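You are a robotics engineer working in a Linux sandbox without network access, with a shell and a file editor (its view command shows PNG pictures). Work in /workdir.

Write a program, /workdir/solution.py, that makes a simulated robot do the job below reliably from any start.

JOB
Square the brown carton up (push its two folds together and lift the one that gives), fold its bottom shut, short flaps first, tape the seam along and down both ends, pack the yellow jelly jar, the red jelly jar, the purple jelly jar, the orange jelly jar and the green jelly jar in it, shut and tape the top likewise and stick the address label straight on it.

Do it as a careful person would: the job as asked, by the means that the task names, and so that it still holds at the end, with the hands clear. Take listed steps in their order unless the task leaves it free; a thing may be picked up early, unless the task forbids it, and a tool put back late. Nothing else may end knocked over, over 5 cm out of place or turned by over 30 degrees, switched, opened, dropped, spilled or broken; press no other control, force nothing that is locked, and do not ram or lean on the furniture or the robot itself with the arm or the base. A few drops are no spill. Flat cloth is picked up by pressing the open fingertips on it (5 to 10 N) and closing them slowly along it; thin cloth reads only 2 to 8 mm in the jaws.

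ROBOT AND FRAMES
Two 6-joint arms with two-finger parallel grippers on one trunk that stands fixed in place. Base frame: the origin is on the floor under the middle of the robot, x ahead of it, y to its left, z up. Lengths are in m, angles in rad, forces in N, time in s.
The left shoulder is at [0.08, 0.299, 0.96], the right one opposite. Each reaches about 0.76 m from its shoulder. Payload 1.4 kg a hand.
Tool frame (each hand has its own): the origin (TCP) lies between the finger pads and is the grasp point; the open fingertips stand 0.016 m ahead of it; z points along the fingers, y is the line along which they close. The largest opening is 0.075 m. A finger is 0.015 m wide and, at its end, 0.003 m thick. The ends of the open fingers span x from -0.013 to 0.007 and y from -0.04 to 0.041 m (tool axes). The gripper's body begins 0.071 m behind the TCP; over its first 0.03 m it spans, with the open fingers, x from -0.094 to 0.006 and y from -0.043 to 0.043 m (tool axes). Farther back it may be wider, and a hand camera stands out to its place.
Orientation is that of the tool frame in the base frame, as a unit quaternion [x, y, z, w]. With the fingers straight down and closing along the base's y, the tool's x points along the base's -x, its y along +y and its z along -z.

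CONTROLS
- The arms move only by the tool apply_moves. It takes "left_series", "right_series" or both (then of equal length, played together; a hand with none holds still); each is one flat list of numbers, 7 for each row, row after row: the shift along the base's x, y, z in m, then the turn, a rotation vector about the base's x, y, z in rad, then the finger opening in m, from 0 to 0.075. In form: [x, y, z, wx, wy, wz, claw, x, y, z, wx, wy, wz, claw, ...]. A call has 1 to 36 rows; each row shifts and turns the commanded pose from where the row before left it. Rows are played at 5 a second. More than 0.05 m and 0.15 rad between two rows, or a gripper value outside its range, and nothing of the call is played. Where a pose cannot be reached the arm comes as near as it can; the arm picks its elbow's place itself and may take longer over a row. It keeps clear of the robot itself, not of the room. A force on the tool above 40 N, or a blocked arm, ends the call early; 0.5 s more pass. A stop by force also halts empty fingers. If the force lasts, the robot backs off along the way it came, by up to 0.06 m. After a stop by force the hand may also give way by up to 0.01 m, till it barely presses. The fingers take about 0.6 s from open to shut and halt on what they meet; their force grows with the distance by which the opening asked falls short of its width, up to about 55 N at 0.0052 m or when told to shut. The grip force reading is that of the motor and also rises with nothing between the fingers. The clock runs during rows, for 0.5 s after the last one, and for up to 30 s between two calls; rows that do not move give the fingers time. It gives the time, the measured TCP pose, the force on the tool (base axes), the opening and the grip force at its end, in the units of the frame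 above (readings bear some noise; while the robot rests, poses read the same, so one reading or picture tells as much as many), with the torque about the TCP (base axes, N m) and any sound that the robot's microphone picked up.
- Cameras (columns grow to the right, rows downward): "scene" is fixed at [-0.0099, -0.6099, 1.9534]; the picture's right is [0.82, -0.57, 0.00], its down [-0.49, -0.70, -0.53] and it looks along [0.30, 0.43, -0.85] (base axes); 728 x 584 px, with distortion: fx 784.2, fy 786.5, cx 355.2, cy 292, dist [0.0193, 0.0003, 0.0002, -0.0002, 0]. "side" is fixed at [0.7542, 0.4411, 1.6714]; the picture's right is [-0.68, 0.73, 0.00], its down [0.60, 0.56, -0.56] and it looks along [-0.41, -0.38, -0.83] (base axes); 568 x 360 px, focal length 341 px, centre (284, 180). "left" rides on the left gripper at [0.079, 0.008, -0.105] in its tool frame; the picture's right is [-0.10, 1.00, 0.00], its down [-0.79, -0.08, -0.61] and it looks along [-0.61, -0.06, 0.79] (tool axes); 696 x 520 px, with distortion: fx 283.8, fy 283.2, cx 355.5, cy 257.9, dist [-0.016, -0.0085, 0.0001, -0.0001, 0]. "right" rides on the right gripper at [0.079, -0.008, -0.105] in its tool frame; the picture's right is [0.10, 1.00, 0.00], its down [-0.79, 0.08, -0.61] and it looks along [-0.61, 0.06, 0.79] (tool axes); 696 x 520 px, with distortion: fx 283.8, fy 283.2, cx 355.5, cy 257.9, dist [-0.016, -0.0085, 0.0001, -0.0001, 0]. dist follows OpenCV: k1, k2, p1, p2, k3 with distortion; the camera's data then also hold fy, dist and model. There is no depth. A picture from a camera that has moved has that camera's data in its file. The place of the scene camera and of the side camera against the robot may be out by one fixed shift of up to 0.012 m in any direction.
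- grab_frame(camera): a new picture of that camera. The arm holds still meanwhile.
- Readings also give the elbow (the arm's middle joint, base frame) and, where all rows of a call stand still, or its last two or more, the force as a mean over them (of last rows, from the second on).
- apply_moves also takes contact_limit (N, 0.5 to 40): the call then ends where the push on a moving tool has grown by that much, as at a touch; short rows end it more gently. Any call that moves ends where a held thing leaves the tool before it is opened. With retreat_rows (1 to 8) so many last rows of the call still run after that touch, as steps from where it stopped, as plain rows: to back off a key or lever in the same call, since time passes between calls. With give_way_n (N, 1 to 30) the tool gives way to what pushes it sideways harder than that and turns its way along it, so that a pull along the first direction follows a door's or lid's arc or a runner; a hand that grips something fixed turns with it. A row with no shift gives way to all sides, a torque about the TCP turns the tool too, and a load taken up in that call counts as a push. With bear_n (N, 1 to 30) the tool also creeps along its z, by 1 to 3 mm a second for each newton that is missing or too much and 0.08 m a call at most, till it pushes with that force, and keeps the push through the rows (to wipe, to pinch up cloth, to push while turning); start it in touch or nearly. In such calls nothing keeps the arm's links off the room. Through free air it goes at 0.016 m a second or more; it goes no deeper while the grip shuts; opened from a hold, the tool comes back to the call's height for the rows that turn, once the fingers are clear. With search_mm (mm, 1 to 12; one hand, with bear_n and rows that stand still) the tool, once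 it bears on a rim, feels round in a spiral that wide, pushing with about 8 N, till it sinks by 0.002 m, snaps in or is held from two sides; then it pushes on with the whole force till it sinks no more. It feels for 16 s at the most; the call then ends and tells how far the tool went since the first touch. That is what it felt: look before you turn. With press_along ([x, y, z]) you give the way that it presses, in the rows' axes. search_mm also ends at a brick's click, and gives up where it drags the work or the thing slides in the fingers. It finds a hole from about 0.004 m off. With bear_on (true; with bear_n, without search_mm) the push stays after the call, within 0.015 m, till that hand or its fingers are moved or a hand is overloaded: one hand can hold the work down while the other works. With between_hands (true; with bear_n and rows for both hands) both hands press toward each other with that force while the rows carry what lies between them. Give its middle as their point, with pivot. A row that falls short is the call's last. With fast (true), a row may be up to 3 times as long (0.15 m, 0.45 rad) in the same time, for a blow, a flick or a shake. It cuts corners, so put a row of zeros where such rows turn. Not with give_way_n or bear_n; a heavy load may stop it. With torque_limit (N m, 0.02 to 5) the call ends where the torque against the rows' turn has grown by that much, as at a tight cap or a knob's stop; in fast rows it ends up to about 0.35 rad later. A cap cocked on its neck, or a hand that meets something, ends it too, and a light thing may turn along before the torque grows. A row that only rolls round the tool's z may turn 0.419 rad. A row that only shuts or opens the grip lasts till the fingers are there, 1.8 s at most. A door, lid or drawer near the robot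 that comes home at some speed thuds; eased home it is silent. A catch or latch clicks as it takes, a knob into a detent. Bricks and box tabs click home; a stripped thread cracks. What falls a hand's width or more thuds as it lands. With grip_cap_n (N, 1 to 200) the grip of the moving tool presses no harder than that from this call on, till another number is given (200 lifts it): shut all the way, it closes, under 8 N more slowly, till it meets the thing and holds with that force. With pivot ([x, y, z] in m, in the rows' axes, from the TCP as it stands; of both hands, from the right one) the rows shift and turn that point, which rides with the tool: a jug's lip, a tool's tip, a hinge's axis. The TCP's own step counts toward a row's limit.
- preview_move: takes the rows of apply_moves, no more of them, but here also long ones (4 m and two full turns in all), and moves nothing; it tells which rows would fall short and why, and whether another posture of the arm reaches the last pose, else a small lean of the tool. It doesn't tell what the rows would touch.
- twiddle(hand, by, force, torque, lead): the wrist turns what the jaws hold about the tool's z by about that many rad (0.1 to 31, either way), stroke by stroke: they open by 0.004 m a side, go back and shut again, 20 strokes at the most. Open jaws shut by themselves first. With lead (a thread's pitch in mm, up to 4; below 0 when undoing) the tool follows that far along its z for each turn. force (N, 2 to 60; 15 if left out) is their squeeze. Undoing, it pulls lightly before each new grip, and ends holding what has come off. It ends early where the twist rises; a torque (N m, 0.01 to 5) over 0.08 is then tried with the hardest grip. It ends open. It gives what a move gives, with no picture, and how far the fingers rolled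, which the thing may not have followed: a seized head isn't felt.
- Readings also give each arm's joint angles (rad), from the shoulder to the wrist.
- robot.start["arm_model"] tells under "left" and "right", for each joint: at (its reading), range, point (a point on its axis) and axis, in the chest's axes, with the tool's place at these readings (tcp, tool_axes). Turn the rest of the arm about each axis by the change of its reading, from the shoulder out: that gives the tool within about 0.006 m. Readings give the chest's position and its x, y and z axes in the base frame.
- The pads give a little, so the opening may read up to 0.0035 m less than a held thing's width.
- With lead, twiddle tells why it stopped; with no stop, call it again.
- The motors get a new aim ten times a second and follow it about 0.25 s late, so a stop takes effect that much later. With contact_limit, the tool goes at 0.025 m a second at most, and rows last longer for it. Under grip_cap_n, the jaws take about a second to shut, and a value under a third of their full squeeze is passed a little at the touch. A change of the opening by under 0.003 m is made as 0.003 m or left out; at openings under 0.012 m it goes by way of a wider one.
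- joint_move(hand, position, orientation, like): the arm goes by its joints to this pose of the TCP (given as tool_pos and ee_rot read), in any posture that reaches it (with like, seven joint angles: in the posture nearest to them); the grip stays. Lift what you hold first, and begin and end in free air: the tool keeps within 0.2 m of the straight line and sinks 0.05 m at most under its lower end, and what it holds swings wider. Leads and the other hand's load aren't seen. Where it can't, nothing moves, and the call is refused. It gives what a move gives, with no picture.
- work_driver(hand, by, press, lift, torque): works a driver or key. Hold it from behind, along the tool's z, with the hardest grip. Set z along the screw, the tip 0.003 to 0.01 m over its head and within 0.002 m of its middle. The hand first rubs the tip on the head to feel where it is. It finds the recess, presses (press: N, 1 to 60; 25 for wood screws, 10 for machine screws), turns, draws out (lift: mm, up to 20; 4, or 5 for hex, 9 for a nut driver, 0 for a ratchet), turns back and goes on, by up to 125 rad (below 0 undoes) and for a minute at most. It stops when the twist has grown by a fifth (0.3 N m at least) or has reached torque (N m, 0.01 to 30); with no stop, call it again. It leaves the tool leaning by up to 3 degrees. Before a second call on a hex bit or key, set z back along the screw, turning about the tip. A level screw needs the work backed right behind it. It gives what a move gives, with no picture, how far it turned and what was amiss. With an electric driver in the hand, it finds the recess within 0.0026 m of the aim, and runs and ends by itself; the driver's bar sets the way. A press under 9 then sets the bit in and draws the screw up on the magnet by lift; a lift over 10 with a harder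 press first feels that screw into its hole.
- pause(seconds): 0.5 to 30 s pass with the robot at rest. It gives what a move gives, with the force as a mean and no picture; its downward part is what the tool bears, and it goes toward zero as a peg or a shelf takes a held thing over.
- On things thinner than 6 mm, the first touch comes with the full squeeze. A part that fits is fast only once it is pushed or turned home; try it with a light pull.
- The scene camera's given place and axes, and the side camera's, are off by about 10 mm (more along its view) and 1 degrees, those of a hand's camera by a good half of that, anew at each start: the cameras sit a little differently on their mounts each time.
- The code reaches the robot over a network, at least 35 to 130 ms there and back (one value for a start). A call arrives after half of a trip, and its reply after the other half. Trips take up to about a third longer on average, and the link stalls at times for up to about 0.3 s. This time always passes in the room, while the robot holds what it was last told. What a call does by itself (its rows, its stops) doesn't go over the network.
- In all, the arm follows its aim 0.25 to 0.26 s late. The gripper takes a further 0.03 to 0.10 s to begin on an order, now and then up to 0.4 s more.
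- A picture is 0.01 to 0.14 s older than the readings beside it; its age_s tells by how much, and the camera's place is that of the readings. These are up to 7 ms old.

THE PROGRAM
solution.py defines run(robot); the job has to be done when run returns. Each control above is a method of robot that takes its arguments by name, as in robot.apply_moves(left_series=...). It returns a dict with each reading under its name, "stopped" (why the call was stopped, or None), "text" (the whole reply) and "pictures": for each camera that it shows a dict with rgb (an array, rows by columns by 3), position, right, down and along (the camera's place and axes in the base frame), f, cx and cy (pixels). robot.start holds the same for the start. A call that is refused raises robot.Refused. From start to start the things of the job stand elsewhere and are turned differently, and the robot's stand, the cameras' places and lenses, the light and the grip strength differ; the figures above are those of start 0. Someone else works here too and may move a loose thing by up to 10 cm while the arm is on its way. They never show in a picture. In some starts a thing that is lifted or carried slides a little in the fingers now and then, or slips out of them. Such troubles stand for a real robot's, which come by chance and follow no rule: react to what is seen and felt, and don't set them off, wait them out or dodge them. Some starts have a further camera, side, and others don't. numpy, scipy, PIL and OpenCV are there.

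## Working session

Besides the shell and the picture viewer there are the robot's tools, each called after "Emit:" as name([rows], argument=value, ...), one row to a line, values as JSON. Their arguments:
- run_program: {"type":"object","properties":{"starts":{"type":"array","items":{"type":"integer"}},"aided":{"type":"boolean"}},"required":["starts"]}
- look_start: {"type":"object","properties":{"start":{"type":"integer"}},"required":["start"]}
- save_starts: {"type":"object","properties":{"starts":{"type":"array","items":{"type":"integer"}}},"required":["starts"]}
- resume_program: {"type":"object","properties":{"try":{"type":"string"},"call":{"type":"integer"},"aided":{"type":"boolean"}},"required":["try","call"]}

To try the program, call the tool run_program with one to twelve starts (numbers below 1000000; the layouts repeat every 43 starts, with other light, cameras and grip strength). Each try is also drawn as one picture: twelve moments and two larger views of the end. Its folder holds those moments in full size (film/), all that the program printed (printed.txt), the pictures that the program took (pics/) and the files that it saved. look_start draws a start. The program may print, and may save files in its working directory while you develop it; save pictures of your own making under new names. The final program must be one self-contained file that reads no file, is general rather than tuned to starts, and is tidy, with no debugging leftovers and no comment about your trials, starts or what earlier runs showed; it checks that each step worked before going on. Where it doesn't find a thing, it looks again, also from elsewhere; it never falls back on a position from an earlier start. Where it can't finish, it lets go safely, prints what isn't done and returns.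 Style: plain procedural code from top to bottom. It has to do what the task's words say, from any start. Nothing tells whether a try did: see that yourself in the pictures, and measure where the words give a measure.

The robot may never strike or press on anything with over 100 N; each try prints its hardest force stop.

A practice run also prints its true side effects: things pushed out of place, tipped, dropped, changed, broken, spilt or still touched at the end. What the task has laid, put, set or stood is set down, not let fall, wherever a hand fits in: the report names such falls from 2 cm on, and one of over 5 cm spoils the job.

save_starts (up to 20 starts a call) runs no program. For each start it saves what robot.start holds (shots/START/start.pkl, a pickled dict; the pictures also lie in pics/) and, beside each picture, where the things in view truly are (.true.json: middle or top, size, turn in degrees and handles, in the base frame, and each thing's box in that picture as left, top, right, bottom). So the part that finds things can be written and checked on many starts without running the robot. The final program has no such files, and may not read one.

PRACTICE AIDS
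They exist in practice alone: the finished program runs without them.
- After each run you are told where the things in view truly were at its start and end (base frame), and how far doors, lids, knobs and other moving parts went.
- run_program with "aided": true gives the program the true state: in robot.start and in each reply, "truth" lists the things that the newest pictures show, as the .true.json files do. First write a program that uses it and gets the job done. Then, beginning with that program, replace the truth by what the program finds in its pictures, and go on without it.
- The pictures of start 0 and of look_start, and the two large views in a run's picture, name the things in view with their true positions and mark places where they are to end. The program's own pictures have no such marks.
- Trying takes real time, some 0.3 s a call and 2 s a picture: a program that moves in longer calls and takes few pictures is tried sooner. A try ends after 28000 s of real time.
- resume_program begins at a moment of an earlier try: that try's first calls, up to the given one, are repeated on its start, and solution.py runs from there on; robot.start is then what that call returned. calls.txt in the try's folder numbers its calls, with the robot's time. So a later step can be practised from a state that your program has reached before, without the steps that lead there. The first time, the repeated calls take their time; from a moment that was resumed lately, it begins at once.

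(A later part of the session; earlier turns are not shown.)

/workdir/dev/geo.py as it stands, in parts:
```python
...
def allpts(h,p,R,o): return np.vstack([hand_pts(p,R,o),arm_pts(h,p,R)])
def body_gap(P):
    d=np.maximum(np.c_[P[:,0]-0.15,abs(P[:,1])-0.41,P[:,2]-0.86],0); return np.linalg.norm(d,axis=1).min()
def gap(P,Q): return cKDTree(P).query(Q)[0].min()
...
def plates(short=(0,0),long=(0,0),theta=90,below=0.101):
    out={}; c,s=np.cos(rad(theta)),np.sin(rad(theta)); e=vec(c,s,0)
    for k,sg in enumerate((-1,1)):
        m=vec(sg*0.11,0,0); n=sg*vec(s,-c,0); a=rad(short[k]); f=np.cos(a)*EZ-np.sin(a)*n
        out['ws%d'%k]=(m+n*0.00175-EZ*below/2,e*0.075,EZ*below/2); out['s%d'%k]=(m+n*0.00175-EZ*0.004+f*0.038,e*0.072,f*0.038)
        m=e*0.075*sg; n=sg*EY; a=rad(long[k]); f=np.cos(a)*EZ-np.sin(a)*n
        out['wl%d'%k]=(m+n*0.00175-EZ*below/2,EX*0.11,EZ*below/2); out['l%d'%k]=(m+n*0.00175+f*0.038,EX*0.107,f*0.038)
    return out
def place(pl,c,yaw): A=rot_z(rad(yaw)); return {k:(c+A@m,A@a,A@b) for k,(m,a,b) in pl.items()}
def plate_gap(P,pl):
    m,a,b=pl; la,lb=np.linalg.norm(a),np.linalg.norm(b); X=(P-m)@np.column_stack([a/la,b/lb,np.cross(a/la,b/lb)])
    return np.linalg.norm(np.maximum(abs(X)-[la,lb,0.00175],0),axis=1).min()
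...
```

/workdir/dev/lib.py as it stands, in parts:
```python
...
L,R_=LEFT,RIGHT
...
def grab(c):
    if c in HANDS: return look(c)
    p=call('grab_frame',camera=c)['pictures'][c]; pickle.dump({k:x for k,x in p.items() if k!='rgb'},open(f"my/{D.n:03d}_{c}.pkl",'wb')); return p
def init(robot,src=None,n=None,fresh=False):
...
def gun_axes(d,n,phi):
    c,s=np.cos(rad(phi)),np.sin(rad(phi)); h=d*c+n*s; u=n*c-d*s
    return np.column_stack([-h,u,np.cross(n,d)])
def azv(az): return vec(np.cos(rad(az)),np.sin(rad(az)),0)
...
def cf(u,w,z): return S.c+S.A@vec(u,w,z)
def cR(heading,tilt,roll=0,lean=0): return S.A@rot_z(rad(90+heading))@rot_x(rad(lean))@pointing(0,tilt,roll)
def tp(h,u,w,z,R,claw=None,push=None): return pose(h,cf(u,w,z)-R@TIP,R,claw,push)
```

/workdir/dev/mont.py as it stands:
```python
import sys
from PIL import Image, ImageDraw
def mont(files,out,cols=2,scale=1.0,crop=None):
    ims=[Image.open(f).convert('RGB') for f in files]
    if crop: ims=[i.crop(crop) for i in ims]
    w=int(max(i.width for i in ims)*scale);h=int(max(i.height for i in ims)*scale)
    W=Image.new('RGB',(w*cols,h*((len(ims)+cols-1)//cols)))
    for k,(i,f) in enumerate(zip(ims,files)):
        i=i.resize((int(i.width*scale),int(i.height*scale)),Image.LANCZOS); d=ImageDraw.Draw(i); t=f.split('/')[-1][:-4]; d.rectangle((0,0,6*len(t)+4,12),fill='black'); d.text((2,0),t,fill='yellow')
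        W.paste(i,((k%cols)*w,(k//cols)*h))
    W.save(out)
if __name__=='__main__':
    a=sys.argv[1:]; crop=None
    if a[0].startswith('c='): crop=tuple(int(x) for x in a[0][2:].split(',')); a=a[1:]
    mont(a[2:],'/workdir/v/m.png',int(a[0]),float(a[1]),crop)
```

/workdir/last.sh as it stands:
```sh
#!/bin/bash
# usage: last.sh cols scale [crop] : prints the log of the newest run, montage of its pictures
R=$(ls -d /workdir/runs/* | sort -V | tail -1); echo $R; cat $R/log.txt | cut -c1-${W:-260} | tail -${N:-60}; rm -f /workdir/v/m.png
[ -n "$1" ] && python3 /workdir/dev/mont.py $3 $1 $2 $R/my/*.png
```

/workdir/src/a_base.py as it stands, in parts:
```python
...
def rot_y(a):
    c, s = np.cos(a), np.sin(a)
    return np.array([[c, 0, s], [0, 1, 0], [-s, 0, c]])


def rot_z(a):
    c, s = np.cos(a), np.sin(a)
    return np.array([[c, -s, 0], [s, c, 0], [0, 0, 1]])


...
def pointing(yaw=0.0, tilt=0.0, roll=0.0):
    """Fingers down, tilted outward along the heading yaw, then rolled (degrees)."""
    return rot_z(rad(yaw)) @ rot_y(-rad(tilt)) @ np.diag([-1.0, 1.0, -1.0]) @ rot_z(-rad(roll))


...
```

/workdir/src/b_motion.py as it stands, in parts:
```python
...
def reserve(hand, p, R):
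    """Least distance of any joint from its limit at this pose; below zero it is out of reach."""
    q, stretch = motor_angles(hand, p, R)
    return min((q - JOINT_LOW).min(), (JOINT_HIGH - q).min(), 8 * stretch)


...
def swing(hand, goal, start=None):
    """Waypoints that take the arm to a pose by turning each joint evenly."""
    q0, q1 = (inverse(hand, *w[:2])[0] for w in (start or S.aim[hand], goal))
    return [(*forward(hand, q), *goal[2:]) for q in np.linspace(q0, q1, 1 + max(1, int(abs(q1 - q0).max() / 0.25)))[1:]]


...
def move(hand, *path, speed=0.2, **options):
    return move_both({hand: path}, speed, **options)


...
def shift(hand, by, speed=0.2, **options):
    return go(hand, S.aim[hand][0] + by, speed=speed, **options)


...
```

Emit:
resume_program(try="runs/032_start17", call=38, aided=true)

```text
start 17: the program ran to its end; ended at 81 s after 19 calls; force stops 0; side effects: pc carton back bottom is still touched; picture: runs/033_start17/film.png
truly, at the start (base frame, m): brown carton middle [0.445, 0.085, 0.742], turned -90.0 degrees; jelly jar middle [0.331, 0.439, 0.772], turned 65.0 degrees; brown carton inside top [0.4, 0.085, 0.818], turned -90.0 degrees; jelly jar middle [0.409, 0.342, 0.772], turned -115.0 degrees; jelly jar middle [0.426, 0.441, 0.772], turned -154.0 degrees; jelly jar middle [0.51, -0.43, 0.772], turned -110.0 degrees; jelly jar middle [0.369, -0.496, 0.772], turned 27.0 degrees; address label middle [0.54, 0.305, 0.815], turned -90.0 degrees; red tape gun middle [0.489, -0.303, 0.769], turned 5.0 degrees; parcel twine middle [0.61, -0.49, 0.778], turned -90.0 degrees; brown carton right bottom flap middle [0.36, -0.1, 0.744], turned to -0.0 degrees (shut 90.0, open 0.0); gift tag box middle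 [0.57, 0.535, 0.755], turned -82.0 degrees; brown carton right wall middle [0.445, -0.1, 0.744], turned to 2.0 degrees (shut 90.0, open 0.0); brown carton back bottom flap middle [0.356, -0.065, 0.751], turned to 0.0 degrees (shut 90.0, open 0.0); brown carton back wall middle [0.445, -0.065, 0.751], turned to 178.0 degrees (shut 90.0, open 0.0); label feeder middle [0.566, 0.305, 0.777], turned -90.0 degrees
truly, at the end (base frame, m): brown carton middle [0.385, 0.067, 0.866], turned -132.0 degrees; jelly jar middle [0.331, 0.439, 0.772], turned 65.0 degrees; brown carton inside top [0.442, 0.015, 0.911], turned -132.0 degrees; jelly jar middle [0.409, 0.342, 0.772], turned -115.0 degrees; jelly jar middle [0.426, 0.441, 0.772], turned -154.0 degrees; jelly jar middle [0.51, -0.43, 0.772], turned -110.0 degrees; jelly jar middle [0.369, -0.496, 0.772], turned 27.0 degrees; address label middle [0.54, 0.305, 0.815], turned -90.0 degrees; brown carton back bottom flap middle [0.484, -0.051, 0.955], turned to -0.3 degrees (shut 90.0, open 0.0); brown carton front bottom flap middle [0.385, 0.067, 0.955], turned to 0.1 degrees (shut 90.0, open 0.0); brown carton left bottom flap middle [0.509, 0.089, 0.951], turned to 1.5 degrees (shut 90.0, open 0.0); brown carton right bottom flap middle [0.358, -0.075, 0.951], turned to -1.4 degrees (shut 90.0, open 0.0); brown carton back wall middle [0.484, -0.051, 0.866], turned to 97.7 degrees (shut 90.0, open 0.0); brown carton right wall middle [0.359, -0.075, 0.866], turned to 82.3 degrees (shut 90.0, open 0.0); brown carton left wall middle [0.51, 0.09, 0.866], turned to 82.3 degrees (shut 90.0, open 0.0); brown carton back top flap middle [0.483, -0.05, 0.778], turned to 1.3 degrees (shut 90.0, open 0.0)
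truly, parts that move: brown carton right bottom flap turns from 90 (shut) to 0 (open) degrees: -0 at the start, -1.5 to -0 on the way, -1.4 at the end; brown carton right wall turns from 90 (shut) to 0 (open) degrees: 2 at the start, 2 to 126.3 on the way, 82.3 at the end; brown carton back bottom flap turns from 90 (shut) to 0 (open) degrees: 0 at the start, -13.9 to 0.6 on the way, -0.3 at the end; brown carton back wall turns from 90 (shut) to 0 (open) degrees: 178 at the start, 53.7 to 178 on the way, 97.7 at the end; brown carton front bottom flap turns from 90 (shut) to 0 (open) degrees: -0 at the start, -0 to 0.1 on the way, 0.1 at the end; brown carton left bottom flap turns from 90 (shut) to 0 (open) degrees: -0 at the start, -0 to 6.2 on the way, 1.5 at the end; brown carton left wall turns from 90 (shut) to 0 (open) degrees: 44.9 at the start, 44.9 to 126.3 on the way, 82.3 at the end; brown carton front top flap turns from 90 (shut) to 0 (open) degrees: 0 at the start, 0 to 0 on the way, 0 at the end
```

```bash
cd /workdir && ./last.sh 3 0.7
```

```text
/workdir/runs/033_start17
[ 0.41   0.574 -0.709]
#39 [62] L[0.569 0.167 0.936] e[1 1 -5] r0 F[-3 2 -1] o0 g43 C[0.463 0.097 0.866] y-133 t90 bb:1 bw:128 fb:0 lb:2 lt:-1 lw:52 rb:-2 rw:52
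#40 [63] L[0.535 0.158 0.94 ] e[6 0 -3] r1 F[6 1 1] o0 g44 C[0.427 0.089 0.866] y-133 t90 bb:0 bw:115 fb:0 lb:3 lt:-1 lw:65 rb:-2 rw:65
#41 [65] L[0.512 0.15 0.94 ] e[10 1 -2] r2 F[5 0 2] o0 g43 C[0.404 0.079 0.866] y-133 t90 bb:-0 bw:106 fb:0 lb:3 lt:-1 lw:74 rb:-2 rw:74
#42 [66] L[0.489 0.135 0.941] e[12 3 -2] r3 F[7 0 2] o0 g43 C[0.376 0.058 0.866] y-133 t90 bb:-0 bw:93 fb:0 lb:3 lt:-1 lw:87 rb:-2 rw:87
#43 [67] L[0.476 0.123 0.941] e[13 5 -2] r3 F[4 1 0] o0 g43 C[0.359 0.039 0.866] y-132 t90 bb:-0 bw:83 fb:0 lb:3 lt:-1 lw:97 rb:-2 rw:97
#45 [69] L[0.471 0.117 0.948] e[8 6 -10] r2 F[2 1 -1] o0 g44 C[0.354 0.031 0.866] y-132 t90 bb:-0 bw:80 fb:0 lb:3 lt:-1 lw:100 rb:-2 rw:100
#46 [70] L[0.46 0.104 0.956] e[11 7 -4] r2 F[5 0 1] o0 g43 C[0.345 0.015 0.866] y-132 t90 bb:-0 bw:73 fb:0 lb:4 lt:-1 lw:107 rb:-2 rw:107
#47 [71] L[0.454 0.092 0.954] e[16 8 3] r3 F[1 3 0] o0 g43 C[0.34 0.001 0.866] y-132 t90 bb:-0 bw:67 fb:0 lb:6 lt:-1 lw:113 rb:-2 rw:113
#48 [72] L[0.449 0.086 0.946] e[19 12 7] r5 F[3 1 2] o0 g43 C[0.337 -0.008 0.866] y-132 t90 bb:-0 bw:63 fb:0 lb:6 lt:-1 lw:117 rb:-2 rw:117
#49 [73] L[0.441 0.078 0.931] e[14 7 6] r3 F[6 1 2] o0 g43 C[0.333 -0.023 0.866] y-132 t90 bb:-0 bw:57 fb:0 lb:4 lt:-1 lw:123 rb:-1 rw:123
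#50 [74] L[0.44 0.075 0.921] e[12 3 12] r2 F[0 3 2] o0 g43 C[0.332 -0.033 0.866] y-132 t90 bb:-0 bw:54 fb:0 lb:4 lt:-1 lw:126 rb:-1 rw:126
#54 [77] L[0.431 0.077 0.924] e[3 5 -5] r1 F[0 2 -2] o0 g43 C[0.332 -0.032 0.866] y-132 t90 bb:-0 bw:54 fb:0 lb:4 lt:-1 lw:126 rb:-1 rw:126
#55 [78] L[0.429 0.077 0.94 ] e[1 5 -8] r2 F[1 1 -2] o0 g43 C[0.333 -0.028 0.866] y-132 t90 bb:-0 bw:55 fb:0 lb:4 lt:-1 lw:125 rb:-1 rw:125
#56 [80] L[0.429 0.098 1.005] e[2 -4 -4] r1 F[4 -2 2] o0 g43 C[0.37 0.053 0.866] y-132 t90 bb:-0 bt:1 bw:90 fb:0 lb:2 lw:90 rb:-1 rw:90
```

View /workdir/v/m.png

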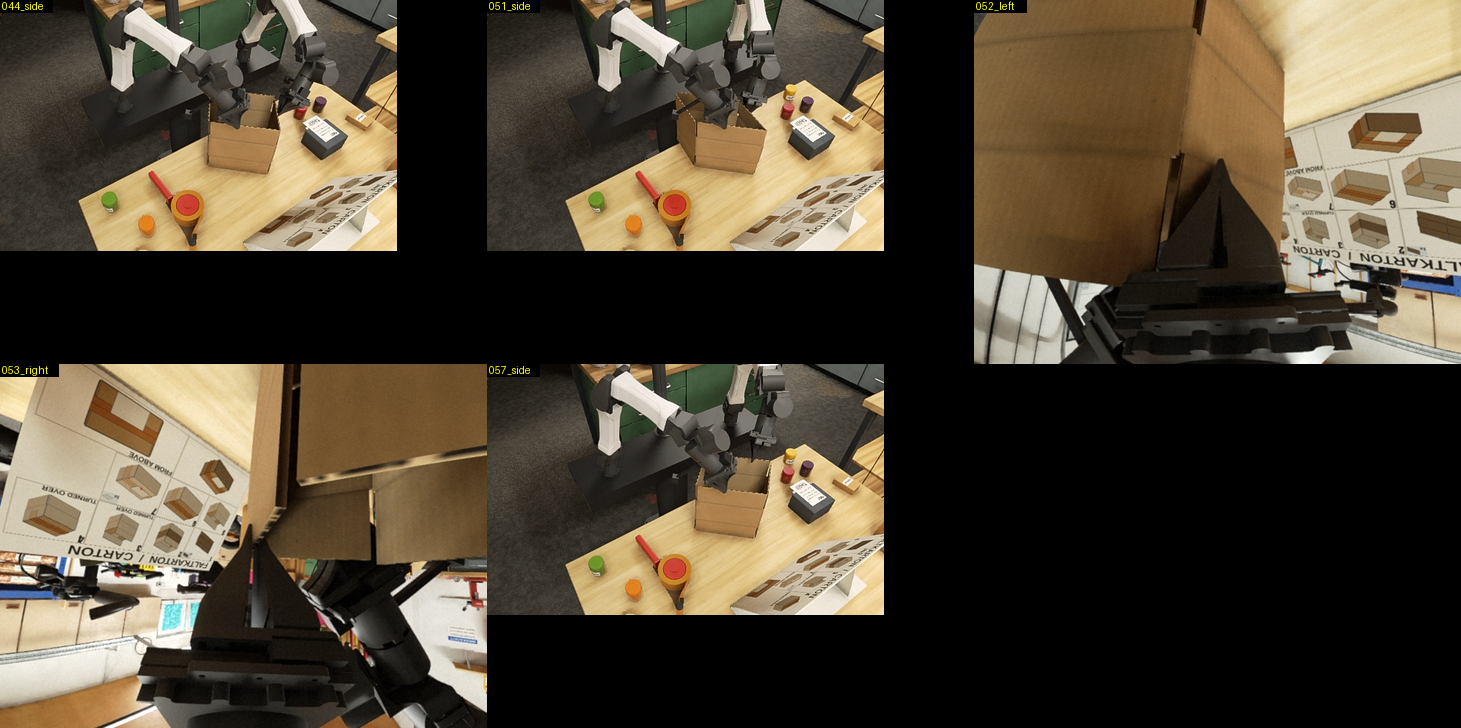

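```bash
cd /workdir && cat > /tmp/q.py <<'EOF'
import sys; sys.path.insert(0,'/workdir/dev')
from geo import *
import itertools
S.c=vec(0.425,0.003,T+0.177); S.A=rot_z(rad(-132))
PR=vec(0.477,-0.058,0.982); RR=rot_z(rad(-40))@rot_y(rad(90))@pointing(40,90,90)
other=allpts(R_,PR,RR,0.003)
res=[]
for hd,tilt,roll,w in itertools.product((0,-30,-50,-70,-90),(25,35,45,55),(-90,-45,0,45,90),(-0.02,0,0.02)):
    R=cR(hd,tilt,roll); g=1; g2=1; rs=1
    for b in (0,30,60,90,100):
        a=rad(b); r=0.06; p=cf(-0.11+r*np.sin(a)-0.005*np.cos(a),w,-0.004+r*np.cos(a)+0.005*np.sin(a))-R@TIP
        rs=min(rs,reserve(L,p,R))
        if rs<0.1: break
        pl=place(plates((b,0)),S.c,-132); P=allpts(L,p,R,0.0)
        g=min(g,min(plate_gap(P,pl[k]) for k in ('l0','l1','s1','wl0'))); g2=min(g2,gap(P,other))
    else: res.append((round(min(g,g2-0.01)*1000),round(g*1000),round(g2*1000),round(rs,2),hd,tilt,roll,w))
for r in sorted(res)[::-1][:15]: print(*r)
EOF
python3 /tmp/q.py
```

```text
18 18 38 0.38 0 25 90 0.02
13 13 32 0.24 -50 55 0 0.02
11 16 21 0.12 -50 45 0 0.02
11 11 47 0.15 -50 55 45 0
9 9 32 0.16 -30 25 45 -0.02
6 6 57 0.72 -30 55 45 0
6 6 17 0.1 -50 35 0 0
5 5 52 0.12 -30 25 90 0
5 5 39 0.26 -30 35 45 0
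4 4 90 0.12 -50 55 90 0
3 3 88 0.14 -50 45 90 -0.02
3 3 49 0.71 0 35 90 0.02
2 3 12 0.29 0 35 -90 0.02
2 2 42 0.38 -30 35 45 -0.02
2 2 41 0.31 0 25 45 0
```

```bash
cd /workdir && cat > /tmp/q.py <<'EOF'
import sys; sys.path.insert(0,'/workdir/dev')
from geo import *
def ok(h,p,R):
    r=reserve(h,p,R)
    return r if r<0 else min(r,10*(body_gap(allpts(h,p,R,0.02))-0.015))
for tilt in (10,25,40):
  g=(vec(-0.204,0.032,0.003),pointing(0,tilt,0))
  for c in ((0.41,0.0),(0.455,0.0),(0.43,0.06)):
    s='tilt %d c %s\n'%(tilt,c)
    for az in (50,60,70,80,90):
        d=azv(az); row=''
        for H in (0.18,0.108):
          for phi in range(80,150,10):
            G=gun_axes(d,EZ,phi)
            r=min(ok(R_,vec(*c,T+H+dz)+s_*d+G@g[0],G@g[1]) for s_,dz in ((-0.13,-0.04),(-0.12,0.011),(0.03,0.011)))
            row+='#' if r>0.1 else '+' if r>0 else '.'
          row+=' '
        s+='   az%d %s'%(az,row)
    print(s)
EOF
python3 /tmp/q.py
```

```text
tilt 10 c (0.41, 0.0)
   az50 ....... .......    az60 ..+##++ .+###+.    az70 ....... .......    az80 ....... .......    az90 ....... ....... 
tilt 10 c (0.455, 0.0)
   az50 ....... .......    az60 .#####+ #####+.    az70 ....... .......    az80 ....... .......    az90 ....... ....... 
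tilt 10 c (0.43, 0.06)
   az50 ....... .......    az60 ...+#++ ..+##..    az70 ......+ .......    az80 ....... .......    az90 ....... ....... 
tilt 25 c (0.41, 0.0)
   az50 ....... ...+#..    az60 ..##### .####+.    az70 ....... +......    az80 ....... .......    az90 ....... ....... 
tilt 25 c (0.455, 0.0)
   az50 ...+### ..+###+    az60 ..####+ .####+.    az70 ....... .......    az80 ....... .......    az90 ....... ....... 
tilt 25 c (0.43, 0.06)
   az50 ......+ ....#+.    az60 ...#### ..####+    az70 .++++#+ .#++++.    az80 ....... .......    az90 ....... ....... 
tilt 40 c (0.41, 0.0)
   az50 ....+## ..+##..    az60 ..##### .+###+.    az70 .++.... .++....    az80 ....... .......    az90 ....... ....... 
tilt 40 c (0.455, 0.0)
   az50 ...#### ..####.    az60 ..####+ .+###+.    az70 ....... .......    az80 ....... .......    az90 ....... ....... 
tilt 40 c (0.43, 0.06)
   az50 ....### ...##+.    az60 ...#### ..####.    az70 ..##+++ .###++.    az80 ....... .......    az90 ....... ....... 
```

```bash
cd /workdir && cat > solution.py <<'EOF'
import sys; sys.path.insert(0,'/workdir/dev')
from lib import *
@main
def run(robot):
    init(robot,'032',38)
    S.c=vec(0.425,0.003,T+0.177); S.A=rot_z(rad(-132))
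    R=cR(0,25,90)
    def sq(th,s=0.07,off=0.012): a=rad(th); return tp(L,-0.11-s*np.cos(a)-off*np.sin(a),0.075-s*np.sin(a)+off*np.cos(a),0.05,R,0.0)
    move(L,*swing(L,sq(52,off=0.06)))
    for th in (55,75,90): move(L,sq(th),speed=0.05)
    grab('side')
    for b,r in ((15,0.058),(30,0.058),(45,0.058),(60,0.058),(75,0.06),(90,0.06),(110,0.06)):
        a=rad(b); move(L,tp(L,-0.11+r*np.sin(a)-0.01*np.cos(a),0.015,-0.004+r*np.cos(a)+0.004*np.sin(a),R),speed=0.05)
    grab('side'); grab(L); grab(R_)
    shift(L,vec(0,0,0.02),speed=0.03); shift(L,vec(0,0,0.02),speed=0.03); shift(L,vec(0,0.03,0.06),speed=0.05); grab('side')
EOF
```

```text
(no output)
```

Emit:
resume_program(try="runs/032_start17", call=38, aided=true)

```text
start 17: the program ran to its end; ended at 81 s after 19 calls; force stops 0; side effects: pc carton back bottom is still touched; picture: runs/034_start17/film.png
truly, at the start (base frame, m): brown carton middle [0.445, 0.085, 0.742], turned -90.0 degrees; jelly jar middle [0.331, 0.439, 0.772], turned 65.0 degrees; brown carton inside top [0.4, 0.085, 0.818], turned -90.0 degrees; jelly jar middle [0.409, 0.342, 0.772], turned -115.0 degrees; jelly jar middle [0.426, 0.441, 0.772], turned -154.0 degrees; jelly jar middle [0.51, -0.43, 0.772], turned -110.0 degrees; jelly jar middle [0.369, -0.496, 0.772], turned 27.0 degrees; address label middle [0.54, 0.305, 0.815], turned -90.0 degrees; red tape gun middle [0.489, -0.303, 0.769], turned 5.0 degrees; parcel twine middle [0.61, -0.49, 0.778], turned -90.0 degrees; brown carton right bottom flap middle [0.36, -0.1, 0.744], turned to -0.0 degrees (shut 90.0, open 0.0); gift tag box middle [0.57, 0.535, 0.755], turned -82.0 degrees; brown carton right wall middle [0.445, -0.1, 0.744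], turned to 2.0 degrees (shut 90.0, open 0.0); brown carton back bottom flap middle [0.356, -0.065, 0.751], turned to 0.0 degrees (shut 90.0, open 0.0); brown carton back wall middle [0.445, -0.065, 0.751], turned to 178.0 degrees (shut 90.0, open 0.0); label feeder middle [0.566, 0.305, 0.777], turned -90.0 degrees
truly, at the end (base frame, m): brown carton middle [0.375, 0.064, 0.866], turned -131.0 degrees; jelly jar middle [0.331, 0.439, 0.772], turned 65.0 degrees; brown carton inside top [0.432, 0.014, 0.911], turned -131.0 degrees; jelly jar middle [0.409, 0.342, 0.772], turned -115.0 degrees; jelly jar middle [0.426, 0.441, 0.772], turned -154.0 degrees; jelly jar middle [0.51, -0.43, 0.772], turned -110.0 degrees; jelly jar middle [0.369, -0.496, 0.772], turned 27.0 degrees; address label middle [0.54, 0.305, 0.815], turned -90.0 degrees; brown carton back bottom flap middle [0.481, -0.047, 0.955], turned to -0.2 degrees (shut 90.0, open 0.0); brown carton left bottom flap middle [0.481, 0.074, 0.94], turned to 46.0 degrees (shut 90.0, open 0.0); brown carton front bottom flap middle [0.373, 0.065, 0.955], turned to -2.2 degrees (shut 90.0, open 0.0); brown carton right bottom flap middle [0.353, -0.076, 0.951], turned to -1.4 degrees (shut 90.0, open 0.0); brown carton back wall middle [0.481, -0.047, 0.866], turned to 95.5 degrees (shut 90.0, open 0.0); brown carton left wall middle [0.501, 0.093, 0.866], turned to 84.5 degrees (shut 90.0, open 0.0); brown carton right wall middle [0.354, -0.076, 0.866], turned to 84.5 degrees (shut 90.0, open 0.0); brown carton back top flap middle [0.481, -0.047, 0.778], turned to 0.1 degrees (shut 90.0, open 0.0)
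truly, parts that move: brown carton right bottom flap turns from 90 (shut) to 0 (open) degrees: -0 at the start, -1.5 to -0 on the way, -1.4 at the end; brown carton right wall turns from 90 (shut) to 0 (open) degrees: 2 at the start, 2 to 93.1 on the way, 84.5 at the end; brown carton back bottom flap turns from 90 (shut) to 0 (open) degrees: 0 at the start, -0.3 to 0 on the way, -0.2 at the end; brown carton back wall turns from 90 (shut) to 0 (open) degrees: 178 at the start, 86.9 to 178 on the way, 95.5 at the end; brown carton front bottom flap turns from 90 (shut) to 0 (open) degrees: 0.1 at the start, -2.2 to 0.1 on the way, -2.2 at the end; brown carton left bottom flap turns from 90 (shut) to 0 (open) degrees: -0 at the start, -0 to 86.1 on the way, 46 at the end; brown carton back top flap turns from 90 (shut) to 0 (open) degrees: 0 at the start, 0 to 0.1 on the way, 0.1 at the end; brown carton right top flap turns from 90 (shut) to 0 (open) degrees: 1.3 at the start, 1.3 to 1.3 on the way, 1.3 at the end
```

```bash
cd /workdir && ./last.sh 3 0.7
```

```text
/workdir/runs/034_start17
#39 [62] L[0.584 0.12 0.971] e[0 -1 2] r1 F[-6 2 0] o0 g43 C[0.453 0.102 0.867] y-132 t90 bb:-0 bt:0 bw:128 fb:0 lb:-0 lt:-1 lw:52 rb:-2 rw:52
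#40 [64] L[0.557 0.113 0.975] e[12 3 -2] r2 F[7 0 2] o0 g43 C[0.452 0.102 0.867] y-132 t90 bb:-0 bt:0 bw:128 fb:-1 lb:5 lt:-1 lw:52 rb:-2 rw:52
#41 [65] L[0.539 0.11 0.976] e[18 6 0] r4 F[8 0 2] o0 g43 C[0.429 0.098 0.867] y-131 t90 bb:-0 bw:120 fb:-2 lb:8 lt:-1 lw:60 rb:-2 rw:60
#42 [66] L[0.525 0.103 0.975] e[20 8 -1] r4 F[4 2 -2] o0 g42 C[0.405 0.088 0.867] y-131 t90 bb:-0 bw:111 fb:-2 lb:12 lt:-1 lw:69 rb:-2 rw:69
#44 [68] L[0.517 0.09 0.974] e[16 14 -5] r4 F[2 2 0] o0 g43 C[0.374 0.064 0.866] y-131 t90 bb:-0 bw:95 fb:-2 lb:12 lt:-1 lw:85 rb:-2 rw:85
#45 [69] L[0.513 0.08 0.976] e[22 16 1] r5 F[7 1 2] o0 g43 C[0.36 0.048 0.866] y-131 t90 bb:-0 bw:87 fb:-2 lb:13 lt:-1 lw:93 rb:-2 rw:93
#46 [70] L[0.508 0.071 0.971] e[26 17 6] r6 F[5 3 3] o0 g43 C[0.36 0.047 0.866] y-131 t90 bb:-0 bt:0 bw:87 fb:-2 lb:24 lt:-1 lw:93 rb:-2 rw:93
#47 [71] L[0.499 0.057 0.965] e[25 11 11] r6 F[5 3 4] o0 g44 C[0.36 0.047 0.866] y-131 t90 bb:-0 bt:0 bw:87 fb:-2 lb:43 lt:-1 lw:93 rb:-2 rw:93
#48 [72] L[0.493 0.044 0.96 ] e[25 5 18] r6 F[4 2 5] o0 g43 C[0.36 0.048 0.866] y-131 t90 bb:-0 bt:0 bw:87 fb:-2 lb:55 lt:-1 lw:93 rb:-2 rw:93
#49 [73] L[0.492 0.038 0.947] e[27 3 21] r7 F[3 2 3] o0 g43 C[0.36 0.048 0.866] y-131 t90 bb:-0 bw:87 fb:-2 lb:66 lt:-1 lw:93 rb:-2 rw:93
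#50 [75] L[0.488 0.034 0.926] e[23 -1 21] r6 F[-1 2 3] o0 g42 C[0.36 0.049 0.866] y-131 t90 bb:-0 bw:88 fb:-2 lb:86 lt:-1 lw:92 rb:-2 rw:92
#54 [77] L[0.48 0.033 0.933] e[16 -2 8] r4 F[0 1 -1] o0 g43 C[0.36 0.049 0.866] y-131 t90 bb:-0 bw:88 fb:-2 lb:82 lt:-1 lw:92 rb:-2 rw:92
#55 [79] L[0.476 0.035 0.946] e[12 0 1] r3 F[-1 2 -1] o0 g43 C[0.36 0.049 0.866] y-131 t90 bb:-0 bw:88 fb:-2 lb:73 lt:-1 lw:92 rb:-2 rw:92
#56 [81] L[0.464 0.06 0.999] e[0 -5 -6] r1 F[-1 -1 -3] o0 g44 C[0.375 0.064 0.866] y-131 t90 bb:-0 bt:0 bw:96 fb:-2 lb:46 lw:84 rb:-1 rw:84
```

View /workdir/v/m.png

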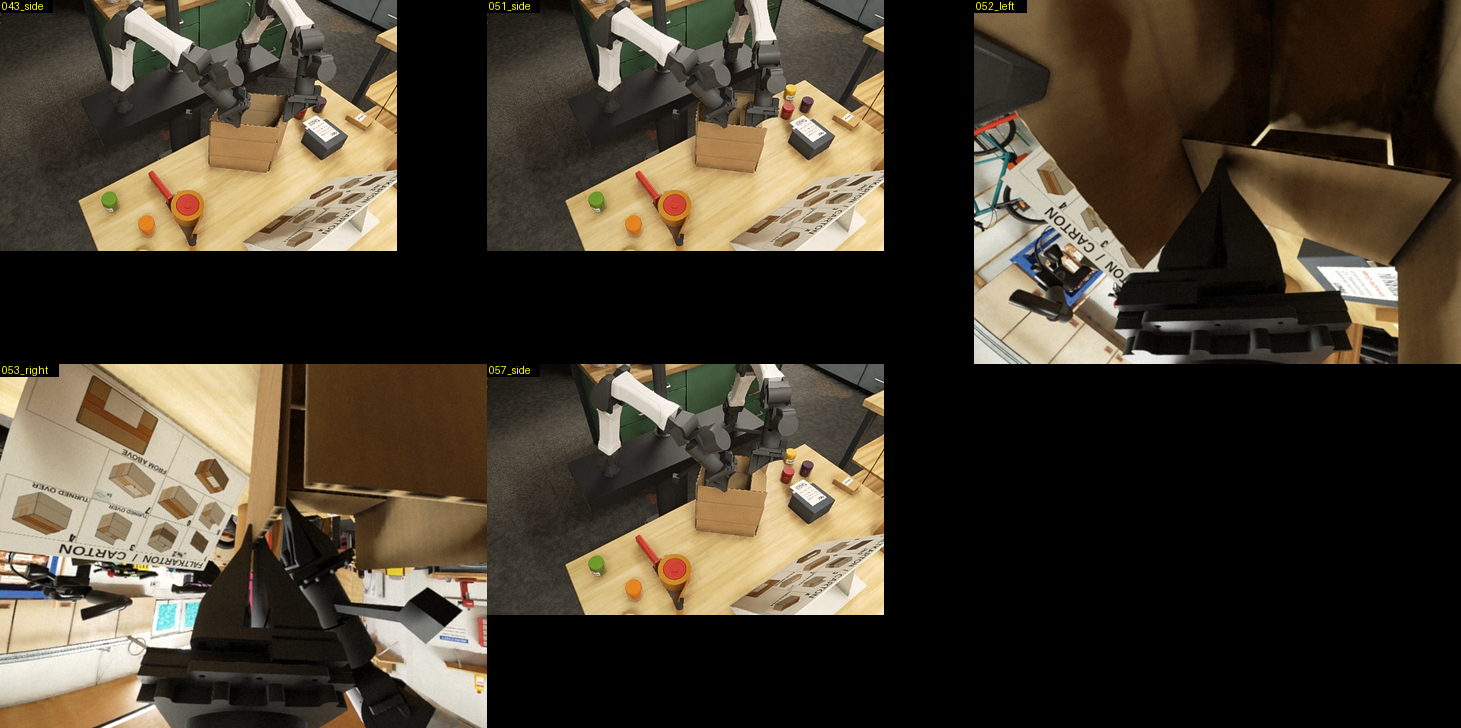

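```bash
cd /workdir; ls; wc -l src/*.py dev/*.py solution.py
```

```text
cache
dev
last.sh
lay.py
pics
runs
shots
solution.py
src
start0
v
  238 src/a_base.py
  218 src/b_motion.py
   65 dev/ba.py
   69 dev/ba3.py
   22 dev/cam.py
   33 dev/fit.py
   48 dev/gauge.py
   62 dev/geo.py
   22 dev/gunk.py
   44 dev/kin.py
   15 dev/kp.py
  105 dev/lib.py
   93 dev/lib0.py
   15 dev/mont.py
   27 dev/ortho.py
   16 dev/t1.py
   19 dev/t2.py
   11 dev/t3.py
   14 dev/t4.py
   28 dev/t5.py
   15 solution.py
 1179 total
```

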